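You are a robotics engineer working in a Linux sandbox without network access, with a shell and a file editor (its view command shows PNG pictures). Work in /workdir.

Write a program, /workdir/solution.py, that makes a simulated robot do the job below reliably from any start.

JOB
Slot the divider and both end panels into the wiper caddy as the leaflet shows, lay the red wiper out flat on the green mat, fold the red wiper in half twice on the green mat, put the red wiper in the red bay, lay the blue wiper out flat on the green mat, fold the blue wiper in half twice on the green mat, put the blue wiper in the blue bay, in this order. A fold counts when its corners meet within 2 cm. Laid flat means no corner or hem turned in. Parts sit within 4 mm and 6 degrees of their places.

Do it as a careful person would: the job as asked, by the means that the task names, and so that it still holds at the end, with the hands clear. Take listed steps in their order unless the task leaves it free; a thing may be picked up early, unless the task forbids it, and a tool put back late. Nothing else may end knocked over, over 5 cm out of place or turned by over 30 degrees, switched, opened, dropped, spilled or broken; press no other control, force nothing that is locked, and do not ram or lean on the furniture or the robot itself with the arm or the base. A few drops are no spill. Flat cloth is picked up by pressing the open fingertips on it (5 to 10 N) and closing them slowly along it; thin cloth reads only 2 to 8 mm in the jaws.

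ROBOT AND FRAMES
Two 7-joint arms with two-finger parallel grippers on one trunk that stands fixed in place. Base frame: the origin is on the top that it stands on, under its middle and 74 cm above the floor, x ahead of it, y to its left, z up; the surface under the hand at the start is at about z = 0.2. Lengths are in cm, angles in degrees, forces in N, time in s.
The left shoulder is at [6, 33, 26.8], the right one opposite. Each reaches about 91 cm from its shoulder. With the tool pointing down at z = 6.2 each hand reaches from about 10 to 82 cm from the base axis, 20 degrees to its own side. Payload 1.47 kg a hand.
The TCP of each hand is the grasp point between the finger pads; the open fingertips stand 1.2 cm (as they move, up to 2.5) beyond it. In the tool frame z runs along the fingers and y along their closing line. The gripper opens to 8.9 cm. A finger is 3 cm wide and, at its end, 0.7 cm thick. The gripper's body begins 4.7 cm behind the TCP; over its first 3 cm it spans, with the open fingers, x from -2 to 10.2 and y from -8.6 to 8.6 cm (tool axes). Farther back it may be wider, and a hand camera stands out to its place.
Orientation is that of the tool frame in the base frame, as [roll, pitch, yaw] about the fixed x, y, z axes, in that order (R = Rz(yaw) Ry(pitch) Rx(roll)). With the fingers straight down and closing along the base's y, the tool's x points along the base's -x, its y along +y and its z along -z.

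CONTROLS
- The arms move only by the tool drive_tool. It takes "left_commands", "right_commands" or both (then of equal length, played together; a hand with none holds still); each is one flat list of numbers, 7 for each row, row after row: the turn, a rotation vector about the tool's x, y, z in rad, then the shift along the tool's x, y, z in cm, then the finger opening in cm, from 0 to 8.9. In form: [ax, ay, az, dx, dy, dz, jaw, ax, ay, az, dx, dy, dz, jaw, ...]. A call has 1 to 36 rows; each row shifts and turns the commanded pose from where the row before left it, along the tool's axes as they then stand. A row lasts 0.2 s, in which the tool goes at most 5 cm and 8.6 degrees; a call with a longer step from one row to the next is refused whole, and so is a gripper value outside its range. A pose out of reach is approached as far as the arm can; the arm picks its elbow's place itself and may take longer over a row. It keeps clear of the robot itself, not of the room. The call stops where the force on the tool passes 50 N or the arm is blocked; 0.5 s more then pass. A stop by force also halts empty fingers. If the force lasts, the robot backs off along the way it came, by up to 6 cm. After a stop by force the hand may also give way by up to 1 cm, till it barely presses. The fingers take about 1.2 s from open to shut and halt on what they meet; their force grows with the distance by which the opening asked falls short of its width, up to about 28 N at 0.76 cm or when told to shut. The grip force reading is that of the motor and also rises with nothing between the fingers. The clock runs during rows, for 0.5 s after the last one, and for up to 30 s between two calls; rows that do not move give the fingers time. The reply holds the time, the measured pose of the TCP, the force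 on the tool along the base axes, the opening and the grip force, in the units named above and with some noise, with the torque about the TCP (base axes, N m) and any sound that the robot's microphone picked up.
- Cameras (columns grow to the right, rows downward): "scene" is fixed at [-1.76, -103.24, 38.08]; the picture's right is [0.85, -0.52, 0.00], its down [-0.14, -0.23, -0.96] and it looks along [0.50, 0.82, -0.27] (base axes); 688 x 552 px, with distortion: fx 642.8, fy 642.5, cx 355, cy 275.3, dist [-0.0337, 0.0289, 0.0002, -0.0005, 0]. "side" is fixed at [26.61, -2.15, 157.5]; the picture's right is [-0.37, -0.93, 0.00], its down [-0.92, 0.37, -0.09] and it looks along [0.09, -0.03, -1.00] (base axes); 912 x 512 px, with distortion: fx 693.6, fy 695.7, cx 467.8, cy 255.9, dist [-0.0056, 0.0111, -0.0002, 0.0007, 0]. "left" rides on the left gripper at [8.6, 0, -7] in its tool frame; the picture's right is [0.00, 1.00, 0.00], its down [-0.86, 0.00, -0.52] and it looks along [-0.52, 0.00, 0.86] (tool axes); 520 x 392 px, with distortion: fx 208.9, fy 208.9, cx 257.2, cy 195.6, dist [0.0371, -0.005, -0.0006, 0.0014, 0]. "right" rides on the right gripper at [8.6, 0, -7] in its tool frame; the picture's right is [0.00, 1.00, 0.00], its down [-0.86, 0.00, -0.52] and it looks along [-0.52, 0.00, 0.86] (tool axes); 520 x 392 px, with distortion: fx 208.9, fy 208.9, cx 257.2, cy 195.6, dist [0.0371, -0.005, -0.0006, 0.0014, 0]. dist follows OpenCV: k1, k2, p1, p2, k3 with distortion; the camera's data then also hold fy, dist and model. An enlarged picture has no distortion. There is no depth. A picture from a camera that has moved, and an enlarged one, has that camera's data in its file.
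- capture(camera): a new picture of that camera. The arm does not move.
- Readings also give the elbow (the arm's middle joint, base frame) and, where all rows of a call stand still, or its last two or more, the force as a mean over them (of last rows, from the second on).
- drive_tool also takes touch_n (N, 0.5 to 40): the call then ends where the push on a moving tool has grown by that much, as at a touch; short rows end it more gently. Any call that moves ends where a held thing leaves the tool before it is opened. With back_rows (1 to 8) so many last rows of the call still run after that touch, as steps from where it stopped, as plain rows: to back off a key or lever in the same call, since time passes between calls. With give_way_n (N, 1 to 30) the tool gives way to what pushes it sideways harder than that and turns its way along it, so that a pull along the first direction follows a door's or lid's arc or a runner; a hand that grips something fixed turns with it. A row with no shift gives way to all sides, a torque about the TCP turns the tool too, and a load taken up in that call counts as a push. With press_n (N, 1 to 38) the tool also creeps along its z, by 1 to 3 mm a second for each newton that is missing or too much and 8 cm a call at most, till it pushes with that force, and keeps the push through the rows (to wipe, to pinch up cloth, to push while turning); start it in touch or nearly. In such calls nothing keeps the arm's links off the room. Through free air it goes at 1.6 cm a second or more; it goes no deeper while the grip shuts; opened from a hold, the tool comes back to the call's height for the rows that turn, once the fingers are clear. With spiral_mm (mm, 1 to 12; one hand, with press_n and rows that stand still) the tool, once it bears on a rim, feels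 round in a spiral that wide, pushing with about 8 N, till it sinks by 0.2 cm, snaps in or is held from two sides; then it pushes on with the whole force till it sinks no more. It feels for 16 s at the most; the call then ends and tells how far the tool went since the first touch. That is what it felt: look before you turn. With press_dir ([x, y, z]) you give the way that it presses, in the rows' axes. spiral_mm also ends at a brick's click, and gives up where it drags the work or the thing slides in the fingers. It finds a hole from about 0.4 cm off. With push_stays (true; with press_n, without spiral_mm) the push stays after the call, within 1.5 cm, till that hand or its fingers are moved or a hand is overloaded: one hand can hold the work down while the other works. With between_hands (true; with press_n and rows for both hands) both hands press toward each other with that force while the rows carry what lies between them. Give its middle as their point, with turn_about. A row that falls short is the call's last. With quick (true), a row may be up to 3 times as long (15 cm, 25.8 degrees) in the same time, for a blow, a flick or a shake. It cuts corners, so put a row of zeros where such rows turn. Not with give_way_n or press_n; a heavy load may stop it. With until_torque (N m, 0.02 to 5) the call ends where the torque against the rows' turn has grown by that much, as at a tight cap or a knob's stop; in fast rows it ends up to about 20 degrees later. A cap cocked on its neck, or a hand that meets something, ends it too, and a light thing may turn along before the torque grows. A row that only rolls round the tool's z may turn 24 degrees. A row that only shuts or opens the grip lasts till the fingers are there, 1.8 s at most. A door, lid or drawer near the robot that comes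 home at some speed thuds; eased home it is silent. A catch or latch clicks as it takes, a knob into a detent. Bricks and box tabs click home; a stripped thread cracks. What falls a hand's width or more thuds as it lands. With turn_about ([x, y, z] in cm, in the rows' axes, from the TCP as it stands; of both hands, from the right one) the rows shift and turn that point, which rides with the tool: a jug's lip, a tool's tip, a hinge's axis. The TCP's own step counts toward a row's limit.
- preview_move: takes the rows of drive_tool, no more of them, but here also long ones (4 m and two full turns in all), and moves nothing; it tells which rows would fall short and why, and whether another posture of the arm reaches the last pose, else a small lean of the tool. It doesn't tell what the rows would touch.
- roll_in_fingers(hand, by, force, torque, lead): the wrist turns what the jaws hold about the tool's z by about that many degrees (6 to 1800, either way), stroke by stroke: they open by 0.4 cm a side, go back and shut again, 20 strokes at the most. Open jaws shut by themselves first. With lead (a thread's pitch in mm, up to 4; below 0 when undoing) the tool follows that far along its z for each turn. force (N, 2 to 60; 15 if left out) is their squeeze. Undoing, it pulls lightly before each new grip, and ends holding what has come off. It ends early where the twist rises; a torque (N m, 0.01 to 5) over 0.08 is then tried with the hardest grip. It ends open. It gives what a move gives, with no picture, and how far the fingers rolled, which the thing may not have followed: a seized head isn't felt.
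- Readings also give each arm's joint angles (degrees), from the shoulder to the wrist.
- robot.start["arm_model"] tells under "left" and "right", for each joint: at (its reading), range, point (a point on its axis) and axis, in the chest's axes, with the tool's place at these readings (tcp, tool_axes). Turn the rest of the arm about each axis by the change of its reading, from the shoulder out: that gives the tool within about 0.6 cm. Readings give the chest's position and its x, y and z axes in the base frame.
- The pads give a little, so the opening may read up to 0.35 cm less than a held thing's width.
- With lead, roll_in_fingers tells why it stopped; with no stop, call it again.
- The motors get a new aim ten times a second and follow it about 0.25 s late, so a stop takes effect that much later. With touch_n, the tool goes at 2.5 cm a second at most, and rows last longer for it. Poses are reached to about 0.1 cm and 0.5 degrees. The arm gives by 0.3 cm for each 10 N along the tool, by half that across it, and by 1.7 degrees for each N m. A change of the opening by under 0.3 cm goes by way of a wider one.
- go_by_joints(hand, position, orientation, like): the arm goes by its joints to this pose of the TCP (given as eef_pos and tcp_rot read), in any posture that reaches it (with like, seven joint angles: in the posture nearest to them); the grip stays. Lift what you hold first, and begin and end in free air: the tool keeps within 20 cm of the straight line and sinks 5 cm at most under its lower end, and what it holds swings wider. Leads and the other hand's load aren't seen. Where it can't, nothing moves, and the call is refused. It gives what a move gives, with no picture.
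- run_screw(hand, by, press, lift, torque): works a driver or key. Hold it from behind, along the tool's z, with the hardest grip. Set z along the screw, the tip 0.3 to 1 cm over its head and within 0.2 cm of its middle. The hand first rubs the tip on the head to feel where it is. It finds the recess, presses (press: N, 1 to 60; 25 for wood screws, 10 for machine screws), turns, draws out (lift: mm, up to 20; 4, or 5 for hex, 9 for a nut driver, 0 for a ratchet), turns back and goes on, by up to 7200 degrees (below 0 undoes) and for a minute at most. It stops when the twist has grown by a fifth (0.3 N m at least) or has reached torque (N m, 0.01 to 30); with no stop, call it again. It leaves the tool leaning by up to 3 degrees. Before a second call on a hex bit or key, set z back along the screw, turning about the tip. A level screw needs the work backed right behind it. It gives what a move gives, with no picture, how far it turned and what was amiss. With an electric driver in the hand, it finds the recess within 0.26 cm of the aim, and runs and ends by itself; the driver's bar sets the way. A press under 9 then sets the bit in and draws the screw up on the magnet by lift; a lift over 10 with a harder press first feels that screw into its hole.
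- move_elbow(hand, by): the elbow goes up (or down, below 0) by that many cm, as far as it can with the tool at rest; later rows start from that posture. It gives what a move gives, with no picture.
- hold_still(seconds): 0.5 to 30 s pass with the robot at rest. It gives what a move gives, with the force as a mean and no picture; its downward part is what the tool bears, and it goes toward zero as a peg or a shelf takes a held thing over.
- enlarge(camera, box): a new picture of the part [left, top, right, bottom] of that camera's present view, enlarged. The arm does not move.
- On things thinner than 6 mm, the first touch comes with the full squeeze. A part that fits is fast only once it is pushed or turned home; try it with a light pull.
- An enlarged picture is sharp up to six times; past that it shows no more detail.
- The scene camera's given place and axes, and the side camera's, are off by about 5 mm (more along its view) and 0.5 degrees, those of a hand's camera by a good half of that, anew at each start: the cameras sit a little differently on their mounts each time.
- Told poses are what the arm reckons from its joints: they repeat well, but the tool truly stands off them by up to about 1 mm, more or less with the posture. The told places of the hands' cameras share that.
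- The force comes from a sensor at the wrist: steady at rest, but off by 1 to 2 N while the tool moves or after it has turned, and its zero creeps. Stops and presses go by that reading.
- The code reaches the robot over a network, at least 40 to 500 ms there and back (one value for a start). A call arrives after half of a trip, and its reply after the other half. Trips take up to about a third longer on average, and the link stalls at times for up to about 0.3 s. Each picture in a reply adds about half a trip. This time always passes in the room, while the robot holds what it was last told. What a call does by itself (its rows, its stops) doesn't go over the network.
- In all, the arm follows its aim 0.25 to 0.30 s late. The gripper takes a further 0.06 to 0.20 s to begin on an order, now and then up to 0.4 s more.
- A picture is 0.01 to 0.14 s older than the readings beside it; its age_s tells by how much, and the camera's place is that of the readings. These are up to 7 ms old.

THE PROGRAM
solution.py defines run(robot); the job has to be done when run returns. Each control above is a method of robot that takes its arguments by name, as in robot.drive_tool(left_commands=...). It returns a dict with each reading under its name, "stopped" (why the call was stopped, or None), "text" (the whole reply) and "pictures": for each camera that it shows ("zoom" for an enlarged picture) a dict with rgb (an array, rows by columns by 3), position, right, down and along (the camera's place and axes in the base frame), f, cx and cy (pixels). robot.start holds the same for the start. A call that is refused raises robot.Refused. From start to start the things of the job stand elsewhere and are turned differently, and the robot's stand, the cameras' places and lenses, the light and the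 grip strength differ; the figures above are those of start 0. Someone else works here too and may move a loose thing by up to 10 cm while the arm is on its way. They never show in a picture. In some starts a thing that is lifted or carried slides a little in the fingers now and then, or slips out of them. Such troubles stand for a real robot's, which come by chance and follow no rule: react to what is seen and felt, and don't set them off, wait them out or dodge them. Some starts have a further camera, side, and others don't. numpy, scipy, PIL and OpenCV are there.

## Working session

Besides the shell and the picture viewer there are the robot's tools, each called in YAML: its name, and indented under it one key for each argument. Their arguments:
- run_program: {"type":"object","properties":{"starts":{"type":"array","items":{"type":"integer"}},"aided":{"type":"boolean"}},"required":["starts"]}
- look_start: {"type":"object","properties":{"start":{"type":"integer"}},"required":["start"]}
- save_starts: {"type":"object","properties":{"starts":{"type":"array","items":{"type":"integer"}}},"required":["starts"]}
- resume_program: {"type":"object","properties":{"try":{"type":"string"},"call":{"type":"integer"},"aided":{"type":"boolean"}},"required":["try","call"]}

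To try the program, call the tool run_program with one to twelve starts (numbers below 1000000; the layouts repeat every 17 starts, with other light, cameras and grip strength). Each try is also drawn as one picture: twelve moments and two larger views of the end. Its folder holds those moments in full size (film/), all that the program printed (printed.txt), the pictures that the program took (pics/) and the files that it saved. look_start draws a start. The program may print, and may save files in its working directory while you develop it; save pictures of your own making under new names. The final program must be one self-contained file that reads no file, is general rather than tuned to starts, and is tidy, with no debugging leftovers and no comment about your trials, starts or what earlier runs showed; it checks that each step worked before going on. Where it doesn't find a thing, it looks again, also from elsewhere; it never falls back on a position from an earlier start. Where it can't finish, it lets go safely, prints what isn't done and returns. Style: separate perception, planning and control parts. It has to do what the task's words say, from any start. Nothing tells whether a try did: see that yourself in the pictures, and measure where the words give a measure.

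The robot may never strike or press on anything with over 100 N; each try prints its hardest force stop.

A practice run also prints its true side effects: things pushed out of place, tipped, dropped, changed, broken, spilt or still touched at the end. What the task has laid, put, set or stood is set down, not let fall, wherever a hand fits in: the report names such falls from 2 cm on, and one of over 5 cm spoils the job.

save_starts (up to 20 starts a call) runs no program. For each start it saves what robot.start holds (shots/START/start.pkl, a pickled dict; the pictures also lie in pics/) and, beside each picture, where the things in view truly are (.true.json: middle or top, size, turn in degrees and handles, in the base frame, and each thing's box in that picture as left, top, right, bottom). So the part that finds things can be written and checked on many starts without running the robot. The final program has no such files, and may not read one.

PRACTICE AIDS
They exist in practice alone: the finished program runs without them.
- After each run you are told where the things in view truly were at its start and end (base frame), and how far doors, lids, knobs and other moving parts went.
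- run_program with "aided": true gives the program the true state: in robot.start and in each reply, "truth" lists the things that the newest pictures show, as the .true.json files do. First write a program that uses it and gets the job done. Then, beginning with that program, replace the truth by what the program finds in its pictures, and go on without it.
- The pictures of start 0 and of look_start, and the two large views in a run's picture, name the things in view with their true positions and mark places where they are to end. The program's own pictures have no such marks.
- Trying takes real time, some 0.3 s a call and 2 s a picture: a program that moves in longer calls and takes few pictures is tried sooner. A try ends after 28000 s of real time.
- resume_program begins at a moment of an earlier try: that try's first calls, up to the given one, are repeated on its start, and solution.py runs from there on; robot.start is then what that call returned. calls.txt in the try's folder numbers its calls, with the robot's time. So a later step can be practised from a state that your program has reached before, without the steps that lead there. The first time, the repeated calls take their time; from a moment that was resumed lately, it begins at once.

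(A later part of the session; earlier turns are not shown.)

```bash
cd /workdir && cat src/f_rig.py src/z_dev.py
```

```text
# ---------------------------------------------------------------- control: arms and cameras

ZOOM_BOX = [90, 0, 430, 256]


def rows_of(poses):
    rows = []
    for a, b in zip(poses, poses[1:]):
        back = attitude(a).inv()
        rows += [*(back * attitude(b)).as_rotvec(), *back.apply(b[:3] - a[:3]), np.clip(b[6], 0, OPEN)]
    return [float(value) for value in rows]


class Rig:
    """Moves the arms through poses, and takes pictures."""

    def __init__(self, robot):
        self.robot, self.reply, self.at = robot, robot.start, {}
        self.errors = {hand: np.zeros(6) for hand in HANDS}
        self.eyes = [hand for hand in ("right", "left") if is_usable(robot.start["pictures"][hand])]
        for hand in HANDS:
            winding = SIDE[hand] * (180 + self.reply[hand + "_joint angles"][6])
            self.at[hand] = pose((0, 0), 0, azimuth(hand, self.reply[hand + "_eef_pos"]) + winding,
                                 min(OPEN, self.opening(hand)))
            self.at[hand] = self.measured(hand)

    def measured(self, hand):
        rotation = Rotation.from_euler("xyz", self.reply[hand + "_tcp_rot"], degrees=True)
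        return pose_from(self.reply[hand + "_eef_pos"], rotation, self.at[hand])

    def opening(self, hand):
        return self.reply[hand + "_opening"]

    def holds(self, hand):
        return self.at[hand][6] == 0 and self.opening(hand) > 0.08

    def steps(self, paths, speed, turn, rows):
        """The paths, cut into steps that the hands take together."""
        poses = {hand: [self.at[hand]] for hand in paths}
        for goals in zip(*(np.atleast_2d(path) for path in paths.values())):
            gaps = [goal - poses[hand][-1] for hand, goal in zip(paths, goals)]
            count = max(max(norm(gap[:3]) / speed, (abs(gap[3]) + norm(gap[4:6])) / turn) for gap in gaps)
            count = max(rows, int(np.ceil(count - 1e-6)))
            for hand, gap, goal in zip(paths, gaps, goals):
                poses[hand] += [goal - gap * k / count for k in reversed(range(count))]
        return poses

    def can(self, paths):
        """Whether the arms reach all of the paths without meeting each other."""
        poses = self.steps(paths, speed=40.0, turn=70.0, rows=1)
        try:
            reply = self.robot.preview_move(**{hand + "_commands": rows_of(poses[hand][:37]) for hand in paths})
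        except self.robot.Refused:
            return False
        return "fall short" not in reply["text"]

    def move(self, paths, speed=4.5, turn=8.0, rows=1, **options):
        """Follow the paths; tells whether a wanted touch ended the move."""
        poses = self.steps(paths, speed, turn, rows)
        for first in range(0, len(next(iter(poses.values()))) - 1, 36):
            part = {hand: poses[hand][first:first + 37] for hand in paths}
            try:
                self.reply = self.robot.drive_tool(**{hand + "_commands": rows_of(part[hand]) for hand in part}, **options)
            except self.robot.Refused as refusal:
                raise Trouble(f"a move was refused: {refusal}") from refusal
            stopped, missed = self.reply["stopped"], False
            for hand in part:
                self.at[hand] = part[hand][-1].copy()
                there = self.measured(hand)
                off = norm(there[:3] - self.at[hand][:3]) > 1.2 or norm(there[3:6] - self.at[hand][3:6]) > 6
                missed |= off and "press_n" not in options
                if stopped or off or "press_n" in options:
                    self.at[hand] = there
            if stopped and "touch_n" in options and "left the tool" not in stopped:
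                return True
            if stopped or missed:
                raise Trouble(stopped or "a pose was out of reach")
        return False

    def shift(self, hands, xy=(0.0, 0.0), dz=0.0, z=None, jaw=None, **options):
        return self.move({hand: moved(self.at[hand], xy, dz, z, jaw) for hand in hands}, **options)

    def routes(self, goals, height=TRAVEL_HEIGHT):
        return {hand: route(hand, self.at[hand], goal, height) for hand, goal in goals.items()}

    def travel(self, goals, height=TRAVEL_HEIGHT):
        paths = self.routes(goals, height)
        useful = [k for k in range(4) if k == 3 or any(
            norm(path[k][:6] - (path[k - 1] if k else self.at[hand])[:6]) > 0.05 for hand, path in paths.items())]
        self.move({hand: [path[k] for k in useful] for hand, path in paths.items()})

    def make_room(self, hand, places):
        """Take the other hand out of the way if it is near any of the places."""
        other = OTHER[hand]
        nearest = max(SIDE[other] * place[1] for place in [self.at[hand], *places])
        if SIDE[other] * self.at[other][1] - nearest < 30 and norm(self.at[other][:2] - resting(other)[:2]) > 3:
            rest = resting(other)
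            rest[3] = np.clip(self.at[other][3], rest[3] - 90, rest[3] + 90)
            self.travel({other: rest})

    def view(self, hand, box=ZOOM_BOX):
        if box is None:
            return View(self.robot.capture(camera=hand)["pictures"][hand], hand, self.errors[hand])
        return View(self.robot.enlarge(camera=hand, box=list(box))["pictures"]["zoom"], hand, self.errors[hand])

    def look(self, table, target, height, yaws=(0, 90, 180, 270), hands=HANDS, box=ZOOM_BOX):
        """A picture of a place from above, by the camera that gets there most easily."""
        options = []
        for hand, yaw in itertools.product([h for h in self.eyes if h in hands] or self.eyes, yaws):
            p = viewpoint(hand, np.asarray(target, float), height, yaw)
            if table.roomy(p) and twist(hand, p) < 165:
                cost = (norm(p[:3] - self.at[hand][:3]) / 20 + abs(p[3] - self.at[hand][3]) / 40
                        + abs(norm(p[4:6]) - LOOK_PITCH) / 2 + max(0, twist(hand, p) - 130) / 10)
                options.append((cost, hand, p))
        for _, hand, p in sorted(options, key=lambda option: option[0]):
            self.make_room(hand, [p])
            if self.can(self.routes({hand: p})):
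                self.travel({hand: p})
                self.shift([hand])
                return self.view(hand, box)
        raise Trouble("no camera gets a view of the place")

    # ------------------------------------------------------------ control: panels in the fingers

    def take_panel(self, hand, grip):
        self.travel({hand: moved(grip, dz=7.0)})
        if self.move({hand: grip}, speed=1.0, touch_n=8.0):
            raise Trouble("the fingers met something at a panel")
        self.shift([hand], jaw=0.0)
        self.shift([hand], rows=2)
        if not self.holds(hand):
            raise Trouble("the fingers missed a panel")

    def set_panel(self, hand, place, anyhow=False):
        """Carry the held panel over a place and lower it; let it go if it gets all the way down."""
        place = moved(place, jaw=0.0)
        self.move({hand: route(hand, self.at[hand], moved(place, dz=6.2), place[2] + CARRY_OVER)}, speed=2.5, turn=6.0)
        self.move({hand: moved(place, dz=-1.0)}, speed=0.4, touch_n=6.0)
        if self.at[hand][2] > place[2] + 0.6 and not anyhow:
            return False
        self.shift([hand], jaw=2.5, rows=5)
        self.shift([hand], dz=9.0)
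        return True

    # ------------------------------------------------------------ control: cloth in the fingers

    def touch_down(self, grips, force=7.0):
        """From a little above, set the open fingertips on the cloth and press."""
        self.move({hand: [moved(p, dz=1.5), p] for hand, p in grips.items()}, speed=2.5, rows=2)
        self.shift(grips, rows=3, press_n=force)

    def pinch(self, grips):
        self.travel({hand: moved(p, dz=6.0) for hand, p in grips.items()})
        self.touch_down(grips)
        self.shift(grips, dz=-0.01, jaw=0.0, press_n=7.0)
        self.shift(grips, dz=1.0, rows=3)
        if not all(self.holds(hand) for hand in grips):
            raise Trouble("the pinch missed the cloth")

    def tauten(self, force=2.0, most=2.0):
        """Draw the hands apart till the cloth between them pulls; gives half their distance."""
        u = unit(self.at["left"][:2] - self.at["right"][:2])
        self.move({hand: moved(self.at[hand], SIDE[hand] * most * u) for hand in HANDS}, speed=0.3, touch_n=force)
        return norm(self.at["left"][:2] - self.at["right"][:2]) / 2 - 0.1

    def smooth_out(self, hands, outward, width=PINCH_WIDTH - 0.2):
        """Open on the mat, the inner finger at rest, so that the outer one irons the pinch flat."""
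        self.shift(hands, rows=3, press_n=4.0)
        self.shift(hands, outward * width / 2, jaw=width, rows=10, press_n=4.0)
        self.shift(hands, dz=6.0)

    def stroke(self, hand, start, by):
        """Slide the uppermost layer of cloth with the fingertips."""
        self.travel({hand: moved(start, dz=4.0)}, height=9.0)
        self.touch_down({hand: start}, force=4.0)
        self.shift([hand], by, speed=0.5, press_n=4.0)
        self.shift([hand], dz=5.0)


# ---- development harness
import builtins, pickle, time, traceback
np.set_printoptions(precision=2, suppress=True, linewidth=200)
_log = open('log.txt', 'w'); DATA = []; STATE = {}
def log(*a): builtins.print('%6.1f' % STATE['job'].rig.reply['t'] if 'job' in STATE else '', *a, file=_log, flush=True)
def r1(v): return np.round(np.asarray(v, float), 1).tolist()
def r2(v): return np.round(np.asarray(v, float), 2).tolist()
def true(name):
    T = STATE.get('truth') or []
    return [t for t in (T['things'] if isinstance(T, dict) else T) if t['name'] == name]
def tc(colour):
    t = true(colour + ' wiper')
    return np.array(t[0]['own_corners']) if t else None
def tcs(colour):
    t = true(colour + ' wiper')
    if not t: return 'unseen'
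    C = np.array(t[0]['own_corners']); D = norm(C[:, None] - C)
    return f"TRUE {r1(C)} open {t[0]['lies_open']} top {t[0]['top_z']} sides {r1([D[i, (i + 1) % 4] for i in range(4)])} max {D.max():.1f}"
class Spy:
    def __init__(s, robot): s.r = robot; s.start = robot.start; s.Refused = robot.Refused; s.n = 0
    def __getattr__(s, k):
        def f(**kw):
            r = getattr(s.r, k)(**kw)
            if k in ('capture', 'enlarge'):
                STATE['truth'] = r.get('truth'); p = next(iter(r['pictures'].values())); s.n += 1
                rig = STATE['job'].rig
                DATA.append(dict(n=s.n, hand=kw['camera'], tag=STATE.get('tag'), t=rig.reply['t'], at={h: rig.at[h].copy() for h in HANDS}, err=rig.errors.get(kw['camera']), truth=r.get('truth'),
                                 pic={**p, 'rgb': cv2.imencode('.jpg', p['rgb'][..., ::-1], [1, 95, cv2.IMWRITE_JPEG_SAMPLING_FACTOR, cv2.IMWRITE_JPEG_SAMPLING_FACTOR_444])[1]}))
            elif k == 'preview_move':
                if 'fall short' in r['text']: log('      preview:', r['text'][:120].replace('\n', ' '))
            else:
                x = [l for l in r['text'].split('\n') if not l.startswith(('t:', 'left_', 'right_', 'chest', 'left joints', 'right joints', 'truth', 'head pan')) and 'changed by as much' not in l]
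                if x: log('      !', ' | '.join(x)[:220])
            return r
        return f
def traced(cls, name, after=None):
    f = getattr(cls, name)
    def g(self, *a, **k):
        old = STATE.get('tag'); STATE['tag'] = name if cls is Job else old
        if cls is Job and not after: log('>', name, *[x for x in a if isinstance(x, (str, int, float))])
        try: r = f(self, *a, **k)
        except Trouble as e: log('  TROUBLE in', name, e); raise
        finally: STATE['tag'] = old
        if after: log(' ', name, after(self, a, r))
        return r
    setattr(cls, name, g)
def _see(self, a, o):
    s = read_sheet(o); C = tc(a[0]); d = lambda c: r1(norm(C[:, :2] - c.point).min()) if C is not None else '?'
    DATA[-1]['outline'] = o.points; DATA[-1]['colour'] = a[0]
    return (f"#{DATA[-1]['n']} {DATA[-1]['hand'][0]} cover {s.cover:.3f} dent {s.dent:.1f} short {r1(norm(s.shortfall))} open {s.open} mat {self.table.on_mat(o)} whole {o.whole} tips {[(r1(c.doubt), d(c)) for c in o.corners()]} "
            f"hems {[(r1(h[0]), d(h[1]), d(h[2])) for h in hems(o)[:3]]}\n         {tcs(a[0])}")
def _ins(self, a, p):
    T = true('caddy ' + p.kind)
    if not T: return f'{p.score:.2f}'
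    k = min(T, key=lambda t: norm(np.array(t['centre'][:2]) - p.frame.origin))
    return f"#{DATA[-1]['n']} {a[0]} {p.score:.2f} err {r2(Frame(np.array(k['centre'][:2]), k['yaw']).into(p.frame.origin))} {wrap(p.frame.angle - k['yaw'], 180):.1f} yaw {a[2]:.0f}"
traced(Job, 'survey', lambda s, a, r: f"{r2(s.table.caddy.origin)} {s.table.caddy.angle:.2f} {({h: r2(e) for h, e in s.rig.errors.items()})}")
traced(Job, 'look_over_mat', lambda s, a, r: f"{r1(s.table.mat.frame.origin)} {s.table.mat.frame.angle:.1f} room {s.table.spot()[1]:.1f} spot {r1(s.table.spot()[0].origin)} {[(p.kind, r2(p.score), r1(p.frame.origin)) for p in s.loose]}")
traced(Job, 'see_wiper', _see); traced(Job, 'inspect', _ins)
traced(Job, 'plan_insertion', lambda s, a, r: f"{r[0]} {r[1]} pick {r1(r[2][:4])} place {r1(r[3][:4])}")
_mp = measure_panel
def measure_panel(view, panel):
    r = STATE['mp'] = _mp(view, panel); return r
def _seated(s, a, r):
    g = seated(s.table, *a); m = STATE['mp']; T = true('caddy ' + a[0]); C = true('wiper caddy')
    k = min(T, key=lambda t: norm(np.array(t['centre'][:2]) - g.frame.origin)) if T else None
    return f"#{DATA[-1]['n']} {r} score {m.score:.2f} off {r2(m.frame.origin - g.frame.origin)} {m.frame.angle - g.frame.angle:.1f} caddy {r2(s.table.caddy.origin)} {s.table.caddy.angle:.1f} TRUE {C and (C[0]['centre'], C[0]['yaw'])} {k and (k['centre'], k['yaw'], k['tilt'])}"
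traced(Job, 'is_seated', _seated)
_mv = Rig.move
def _move(s, paths, *a, **k):
    if k.get('touch_n') == 6.0 and STATE.get('tag') == 'insert' and STATE.get('inhand'):
        h = next(iter(paths)); s.view(h, None); T = true('caddy divider') + true('caddy end panel')
        t = min(T, key=lambda t: norm(np.array(t['centre']) - s.at[h][:3])) if T else None
        if t: log('    in hand', r2(attitude(s.at[h]).inv().apply(t['centre'] - s.at[h][:3])), 'yaw', r1(wrap(t['yaw'] - s.at[h][3], 180)), 'tilt', t['tilt'], t['foot_top_z'], 'open', s.opening(h), s.reply[h + '_grip_force'])
        r = _mv(s, paths, *a, **k); log('    landed', r, r2(s.at[h][2] - paths[h][2] - 1)); return r
    return _mv(s, paths, *a, **k)
Rig.move = _move
traced(Job, 'landed_end', lambda s, a, r: f"#{DATA[-1]['n']} {a[1]} {r1(r)} {tcs(a[0])}")
traced(Job, 'hem_plan', lambda s, a, r: r and f"lean {r[2]} dir {r[3]} way {r1(r[1])}")
for _n in ('insert', 'draw_out', 'spread', 'tug', 'flatten', 'fold_once', 'let_go'): traced(Job, _n)
traced(Rig, 'pinch', lambda s, a, r: {h: s.opening(h) for h in a[0]})
traced(Rig, 'tauten', lambda s, a, r: f"{2 * r:.1f}")
def run(robot):
    job = STATE['job'] = Job(Spy(robot)); t0 = time.time()
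    try: experiment(job)
    except Exception: log(traceback.format_exc())
    log('end; real', round(time.time() - t0))
    pickle.dump(DATA, open('data.pkl', 'wb'))
```

```bash
cd /workdir && cat src/g_job.py exp/p1.py exp/f1.py tools/mk.sh
```

```text
# ---------------------------------------------------------------- the job: survey and assembly

class Job:
    def __init__(self, robot):
        self.rig, self.table = Rig(robot), Table()
        self.loose = []

    def retry(self, step, *arguments, tries=3):
        for attempt in range(tries):
            try:
                return step(*arguments)
            except Trouble as trouble:
                self.let_go()
                if attempt == tries - 1:
                    raise trouble

    def let_go(self):
        """Set down whatever the hands hold, open them and lift them clear."""
        rig = self.rig
        shut = [hand for hand in HANDS if rig.at[hand][6] < 2.0]
        holding = [hand for hand in shut if rig.opening(hand) > 0.08]
        steps = []
        if holding and self.table.mat:
            spot, _ = self.table.spot()
            middle = np.mean([rig.at[hand][:2] for hand in holding], 0)
            if max(rig.at[hand][2] for hand in holding) > 7:
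                steps.append(lambda: rig.shift(holding, z=32.0, speed=2.5))
                steps.append(lambda: rig.shift(holding, spot.origin - middle, speed=2.5))
            steps.append(lambda: rig.shift(holding, z=3.4, speed=0.5, touch_n=6.0))
        steps.append(lambda: shut and rig.shift(shut, jaw=3.5, rows=4))
        steps += [lambda hand=hand: rig.at[hand][2] < TRAVEL_HEIGHT and rig.shift([hand], z=TRAVEL_HEIGHT) for hand in HANDS]
        for step in steps:
            try:
                step()
            except Trouble:
                continue

    def survey(self):
        """Find the caddy, and by its labels the true place of each hand's camera."""
        rig, table, views = self.rig, self.table, []
        rig.travel({hand: viewpoint(hand, np.array([34.0, 30.0 * SIDE[hand]]), 44, 20 * SIDE[hand])
                    for hand in HANDS}, height=30.0)
        sightings = itertools.chain(
            (rig.view(hand, None) for hand in rig.eyes),
            (rig.look(table, (36.0, y), 44, box=None) for y in (-45.0, -15.0, 15.0, 45.0)))
        table.caddy = next(filter(None, map(find_caddy, sightings)), None)
        if table.caddy is None:
            raise Trouble("the caddy was not found")
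        for hand in rig.eyes:
            stations = ((90, 27), (180, 36), (270, 27)) if hand == rig.eyes[0] else ((90, 32),)
            for turn, height in stations:
                try:
                    views.append(rig.look(table, table.caddy.origin, height, [table.caddy.angle + SIDE[hand] * turn], [hand]))
                except Trouble:
                    continue
                if len(views) == 1:
                    table.caddy = find_caddy(views[0]) or table.caddy
        table.caddy, errors = fit_caddy(views, table.caddy, hands=sorted({view.hand for view in views}))
        rig.errors.update(errors)

    def look_over_mat(self, shift=0.0):
        """Measure the mat and find the panels that stand about."""
        rig, table = self.rig, self.table
        views = [rig.look(table, table.caddy.out([-9.0 + shift, 27.0 + 5 * k]), 40,
                          [table.caddy.angle + turn, table.caddy.angle + turn + 180], box=None)
                 for k, turn in enumerate((270, 0))]
        table.mat = find_mat(views, table.caddy)
        self.loose = find_panels(views, table.beside_caddy)

    def choose_panel(self, kind, slot):
        """A standing panel of a kind; for the far slot the farther one of two."""
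        for shift in (0.0, -8.0, 6.0, -14.0, None):
            fitting = [p for p in self.loose if p.kind == kind and p.score > 0.42]
            if fitting:
                return max(fitting[:2 if slot > 0 else 1], key=lambda p: p.frame.origin[0])
            if shift is not None:
                with contextlib.suppress(Trouble):
                    self.look_over_mat(shift)
        raise Trouble(f"no standing {kind} was found")

    def inspect(self, hand, panel, yaw):
        """Look down on a panel; gives it as it stands now."""
        view = self.rig.look(self.table, panel.frame.origin - 2.5 * along(yaw), panel.top + 19.0,
                             [yaw, yaw + 180, yaw + 90, yaw - 90], [hand])
        return measure_panel(view, panel)

    def is_seated(self, kind, slot):
        """Look into the caddy, take up where it stands now, and tell whether the panel sits in its slot."""
        rig, table = self.rig, self.table
        view = rig.look(table, table.caddy.out([0.7 * slot, 0.0]), 33.0, [table.caddy.angle + 90, table.caddy.angle + 270])
        caddy = follow_caddy(view, table.caddy, "red" if slot < 0 else "blue")
        table.caddy, _ = fit_caddy([view], caddy)
        goal = seated(table, kind, slot)
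        found = measure_panel(view, goal)
        return (found.score > 0.3 and norm(found.frame.origin - goal.frame.origin) < 0.6
                and abs(wrap(found.frame.angle - goal.frame.angle, 180)) < 3)

    def plan_insertion(self, panel, slot):
        rig, goal = self.rig, seated(self.table, panel.kind, slot)
        for hand, take, put, pitch, offset in insertions(self.table, panel, slot):
            pick, place = panel_grip(hand, panel, take, pitch, offset), panel_grip(hand, goal, put, pitch, offset)
            rig.make_room(hand, [pick, place])
            if rig.can({hand: route(hand, rig.at[hand], pick) + route(hand, pick, place, place[2] + CARRY_OVER)}):
                return hand, (take, pitch, offset), pick, place
        raise Trouble(f"the {panel.kind} is out of reach")

    def insert(self, kind, slot):
        rig, panel = self.rig, self.choose_panel(kind, slot)
        others, self.loose = [p for p in self.loose if p is not panel], []
        hand, hold, pick, place = self.plan_insertion(panel, slot)
        panel = self.inspect(hand, panel, pick[3])
        if panel.score < 0.42:
            raise Trouble(f"the {kind} has been moved")
        pick = panel_grip(hand, panel, *hold)
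        rig.make_room(hand, [pick, place])
        rig.take_panel(hand, pick)
        if not rig.set_panel(hand, place):
            rig.set_panel(hand, pick, anyhow=True)
            raise Trouble(f"the {kind} does not go into its slot")
        self.loose = others

    def fit_panel(self, kind, slot):
        for _ in range(6):
            try:
                self.insert(kind, slot)
            except Trouble:
                self.let_go()
            if self.retry(self.is_seated, kind, slot):
                return
        raise Trouble(f"a {kind} is not in its slot")

    def assemble(self):
        for kind, slot in SLOTS:
            self.fit_panel(kind, slot)

    # ------------------------------------------------------------ the job: laying a wiper flat

    def see_wiper(self, colour, yaws=(0, 90, 180, 270)):
        """The wiper's outline from above, looked for round the mat if it is not where it was."""
        rig, table = self.rig, self.table
        spot, _ = table.spot()
        beside = [table.mat.frame.out([x, 14.0]) for x in (12.0, 26.0)]
        places = [table.sighted[colour]] if colour in table.sighted else []
        for place in places + beside + [spot.origin, table.mat.frame.out([15.0, 30.0])]:
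            outline = None
            for box, height in ((ZOOM_BOX, 38), (ZOOM_BOX, 38), (None, 46)):
                try:
                    view = rig.look(table, place, height, [spot.angle + yaw for yaw in yaws], box=box)
                except Trouble:
                    break
                outline = find_wiper(view, colour, table.beside_caddy)
                if outline is None or (outline.whole and norm(outline.middle - place) < 7):
                    break
                place = outline.middle
            if outline is not None:
                table.sighted[colour] = outline.middle
                return outline
        raise Trouble(f"the {colour} wiper was not found")

    def draw_out(self, colour, outline, choice):
        """Hang the wiper from one tip and lay it out along the mat, which brings out its corners."""
        rig, table = self.rig, self.table
        tips = sorted(outline.corners(), key=lambda c: c.doubt - norm(c.point - outline.middle) / 6)
        for tip in tips[choice % max(1, min(2, len(tips))):] + tips[:1]:
            place, options = tip.point + 2.9 * tip.inward, []
            for hand, flip, direction in itertools.product(HANDS, (90, -90), (1, -1)):
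                grip = pose(place, TIP_ON_CLOTH, wound(hand, place, heading(tip.inward) + flip), PINCH_WIDTH)
                way = kite_way(table, hand, grip, -tip.inward, direction)
                if strain(hand, grip) == 0 and all(table.roomy(p) and twist(hand, p) < 160 for p in [grip, *way]):
                    cost = (abs(way[-1][3] - grip[3]) + abs(grip[3] - rig.at[hand][3]) + 3 * norm(way[3][4:6])
                            + 10 * norm(way[-1][4:6]) + 2 * norm(place - SHOULDER[hand]))
                    options.append((cost, hand, grip, way, direction))
            for _, hand, grip, way, direction in sorted(options, key=lambda option: option[0]):
                rig.make_room(hand, way)
                if rig.can({hand: route(hand, rig.at[hand], grip) + way}):
                    rig.pinch({hand: grip})
                    table.sighted[colour] = (way[4][:2] + way[-1][:2]) / 2
                    rig.move({hand: way[:4]}, speed=3.5)
                    rig.move({hand: way[4:]}, speed=2.2)
                    rig.smooth_out([hand], direction * along(table.mat.frame.angle + 90))
                    return
        raise Trouble("no tip of the wiper is in reach")

    def hem_plan(self, first, second):
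        """The pinches at a hem and the way to lay the wiper from it, or None if the arms can't."""
        rig, table = self.rig, self.table
        spot, room = table.spot()
        grips, outward = hem_grips(first, second)
        direction = 1 if outward[0] > 0 else -1
        if abs(outward[0]) < 0.4 or not all(
                table.roomy(p) and twist(hand, p) < 172 and strain(hand, p) == 0 for hand, p in grips.items()):
            return None
        half = WIPER / 2 - PINCH_INSET
        for drag, lean in ((7, 15), (4, 15), (4, 28), (1.5, 28), (0, 35)) if direction > 0 else ((0, 0),):
            way = laying_way(room, direction, drag)
            paths = abreast(spot, half, [(0.0, 24.0), *way], lean)
            if rig.can({hand: route(hand, rig.at[hand], grips[hand]) + paths[hand] for hand in HANDS}):
                return grips, way, lean, direction
        return None

    def hang_from_hem(self, grips, frame, x, lean=0.0, slack=2.0):
        """Pinch both ends of a hem and let the wiper hang free from it; gives half the hands' distance."""
        rig = self.rig
        rig.pinch(grips)
        half = norm(grips["left"][:2] - grips["right"][:2]) / 2
        start = frame.into((grips["left"][:2] + grips["right"][:2]) / 2)[0]
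        rig.shift(HANDS, dz=4.0, speed=2.0)
        rig.move(abreast(frame, half, [(0.5 * start, 17.0), (0.0, 30.0), (x, 30.0)], lean), speed=2.5, turn=5.0)
        return rig.tauten(most=slack)

    def spread(self, colour, grips, way, lean, direction):
        rig = self.rig
        spot, _ = self.table.spot()
        slack = (WIPER + 3 - 2 * PINCH_INSET - norm(grips["left"][:2] - grips["right"][:2])) / 2
        half = self.hang_from_hem(grips, spot, way[0][0], lean, max(slack, 1.5))
        self.table.sighted[colour] = spot.origin
        rig.move(abreast(spot, half, way[1:], lean), speed=1.8)
        rig.smooth_out(HANDS, direction * along(spot.angle))

    def tug(self, sheet):
        """Draw the corner that falls most short of the full square outward."""
        rig, table = self.rig, self.table
        outward = np.array([-c.inward for c in sheet.corners])
        for k in np.argsort(-(sheet.shortfall * outward).sum(1)):
            corner, gap = sheet.corners[k], sheet.shortfall[k]
            by = unit(unit(gap) + outward[k]) * np.clip(1.2 * norm(gap) + 0.4, 0.8, 2.5)
            place = corner.point + 2.0 * corner.inward
            options = [(hand, pose(place, TIP_ON_CLOTH, wound(hand, place, sheet.frame.angle + turn), 0.6))
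                       for hand, turn in itertools.product(HANDS, (0, 90, 180, 270))]
            options.sort(key=lambda o: norm(place - SHOULDER[o[0]]) + abs(o[1][3] - rig.at[o[0]][3]) / 10)
            for hand, p in options:
                if table.roomy(p) and table.roomy(moved(p, by)) and twist(hand, p) < 160:
                    rig.make_room(hand, [p])
                    if rig.can({hand: route(hand, rig.at[hand], p) + [moved(p, by)]}):
                        return rig.stroke(hand, p, by)
        raise Trouble("no corner of the wiper is in reach")

    def stand_by(self):
        """Both hands over the mat, side by side."""
        spot, _ = self.table.spot()
        self.rig.travel({hand: moved(path[0], jaw=PINCH_WIDTH) for hand, path in abreast(spot, 15.0, [(0.0, 18.0)]).items()})

    def flatten(self, colour):
        """Work on the wiper till it lies flat on the mat; gives it as it lies."""
        tugs = draws = spreads = 0
        for _ in range(24):
            try:
                outline = self.see_wiper(colour)
                sheet = read_sheet(outline)
                placed = sheet.open and self.table.on_mat(outline) and abs(sheet.frame.angle - self.table.mat.frame.angle) < 12
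                if placed and (sheet.flat or (tugs >= 3 and sheet.cover > 0.93)):
                    return sheet
                if placed and tugs < 5:
                    tugs += 1
                    self.tug(sheet)
                    continue
                tugs, plan = 0, None
                likely = [hem for hem in hems(outline) if hem[0] < 4.5 and norm(outline.middle - self.table.spot()[0].origin) < 20]
                if likely and spreads < 4:
                    self.stand_by()
                    likely.sort(key=lambda hem: hem[0] + 0.5 * (hem[2].point[1] < hem[1].point[1]))
                    plan = next(filter(None, (self.hem_plan(a, b) for _, a, b in likely[:3])), None)
                if plan:
                    spreads += 1
                    self.spread(colour, *plan)
                else:
                    draws, spreads = draws + 1, 0
                    self.draw_out(colour, outline, (draws - 1) // 2)
            except Trouble:
                self.let_go()
        raise Trouble(f"the {colour} wiper does not come to lie flat")

    # ------------------------------------------------------------ the job: folding and stowing

    def landed_end(self, colour, hand, frame, guess, half):
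        """The two corners of the hanging wiper's end that lies on the mat, toward the frame's -x."""
        rig = self.rig
        rig.shift(HANDS)
        views = [rig.view(eye, None) for eye in ([hand] if hand in rig.eyes else rig.eyes)]
        outline = find_wiper(views[0], colour, lambda xy: norm(xy - frame.out([guess + 8, 0])) < 30)
        if outline is None:
            raise Trouble("the wiper is not in sight")
        return [outline.farthest(along(frame.angle + 180 - 45 * s), frame.out([guess, s * half]), 8.0).point for s in (-1, 1)]

    def fold_once(self, colour, sheet, short=0.0):
        """Hang the wiper from its near hem, lay the lower half down and double the upper half back on it."""
        rig, table = self.rig, self.table
        spot, room = table.spot()
        grips, _ = hem_grips(sheet.corners[3], sheet.corners[0])
        self.stand_by()
        land = max(-room - 0.5, spot.into([21.0, spot.origin[1]])[0])
        half = self.hang_from_hem(grips, spot, land)
        rig.move(abreast(spot, half, [(land + x, z) for x, z in ((0, 27.3), (4, 25.3), (15, 22), (25.5, 12.5), (17.5, 12.2))]), speed=1.5)
        right = self.landed_end(colour, "right", spot, land + 6, WIPER / 2)[0]
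        left = self.landed_end(colour, "left", spot, land + 6, WIPER / 2)[1]
        hem = Frame((left + right) / 2, float(heading(left - right)) - 90)
        if abs(norm(left - right) - WIPER) > 2.5:
            raise Trouble("the lower hem did not land straight")
        rig.move(abreast(hem, half, [(3.8 + short + x, z) for x, z in ((5.5, 11), (2.5, 8), (0, 4.5), (0, 3.2))]), speed=1.5)
        rig.smooth_out(HANDS, -along(hem.angle))
        table.sighted[colour] = hem.out([WIPER / 4, 0])
        return hem
def experiment(job):
    STATE['inhand'] = True
    job.survey(); job.assemble()
def experiment(job):
    job.survey(); job.assemble()
    sheet = job.flatten('red'); job.fold_once('red', sheet); job.see_wiper('red')
cd /workdir; cat src/[a-h]_*.py src/z_dev.py exp/$1.py > solution.py; cat src/[a-h]_*.py > /tmp/m.py; python -c "
import ast,sys; ast.parse(open('solution.py').read()); sys.path.insert(0,'/tmp'); import m; print('ok')"; date
```

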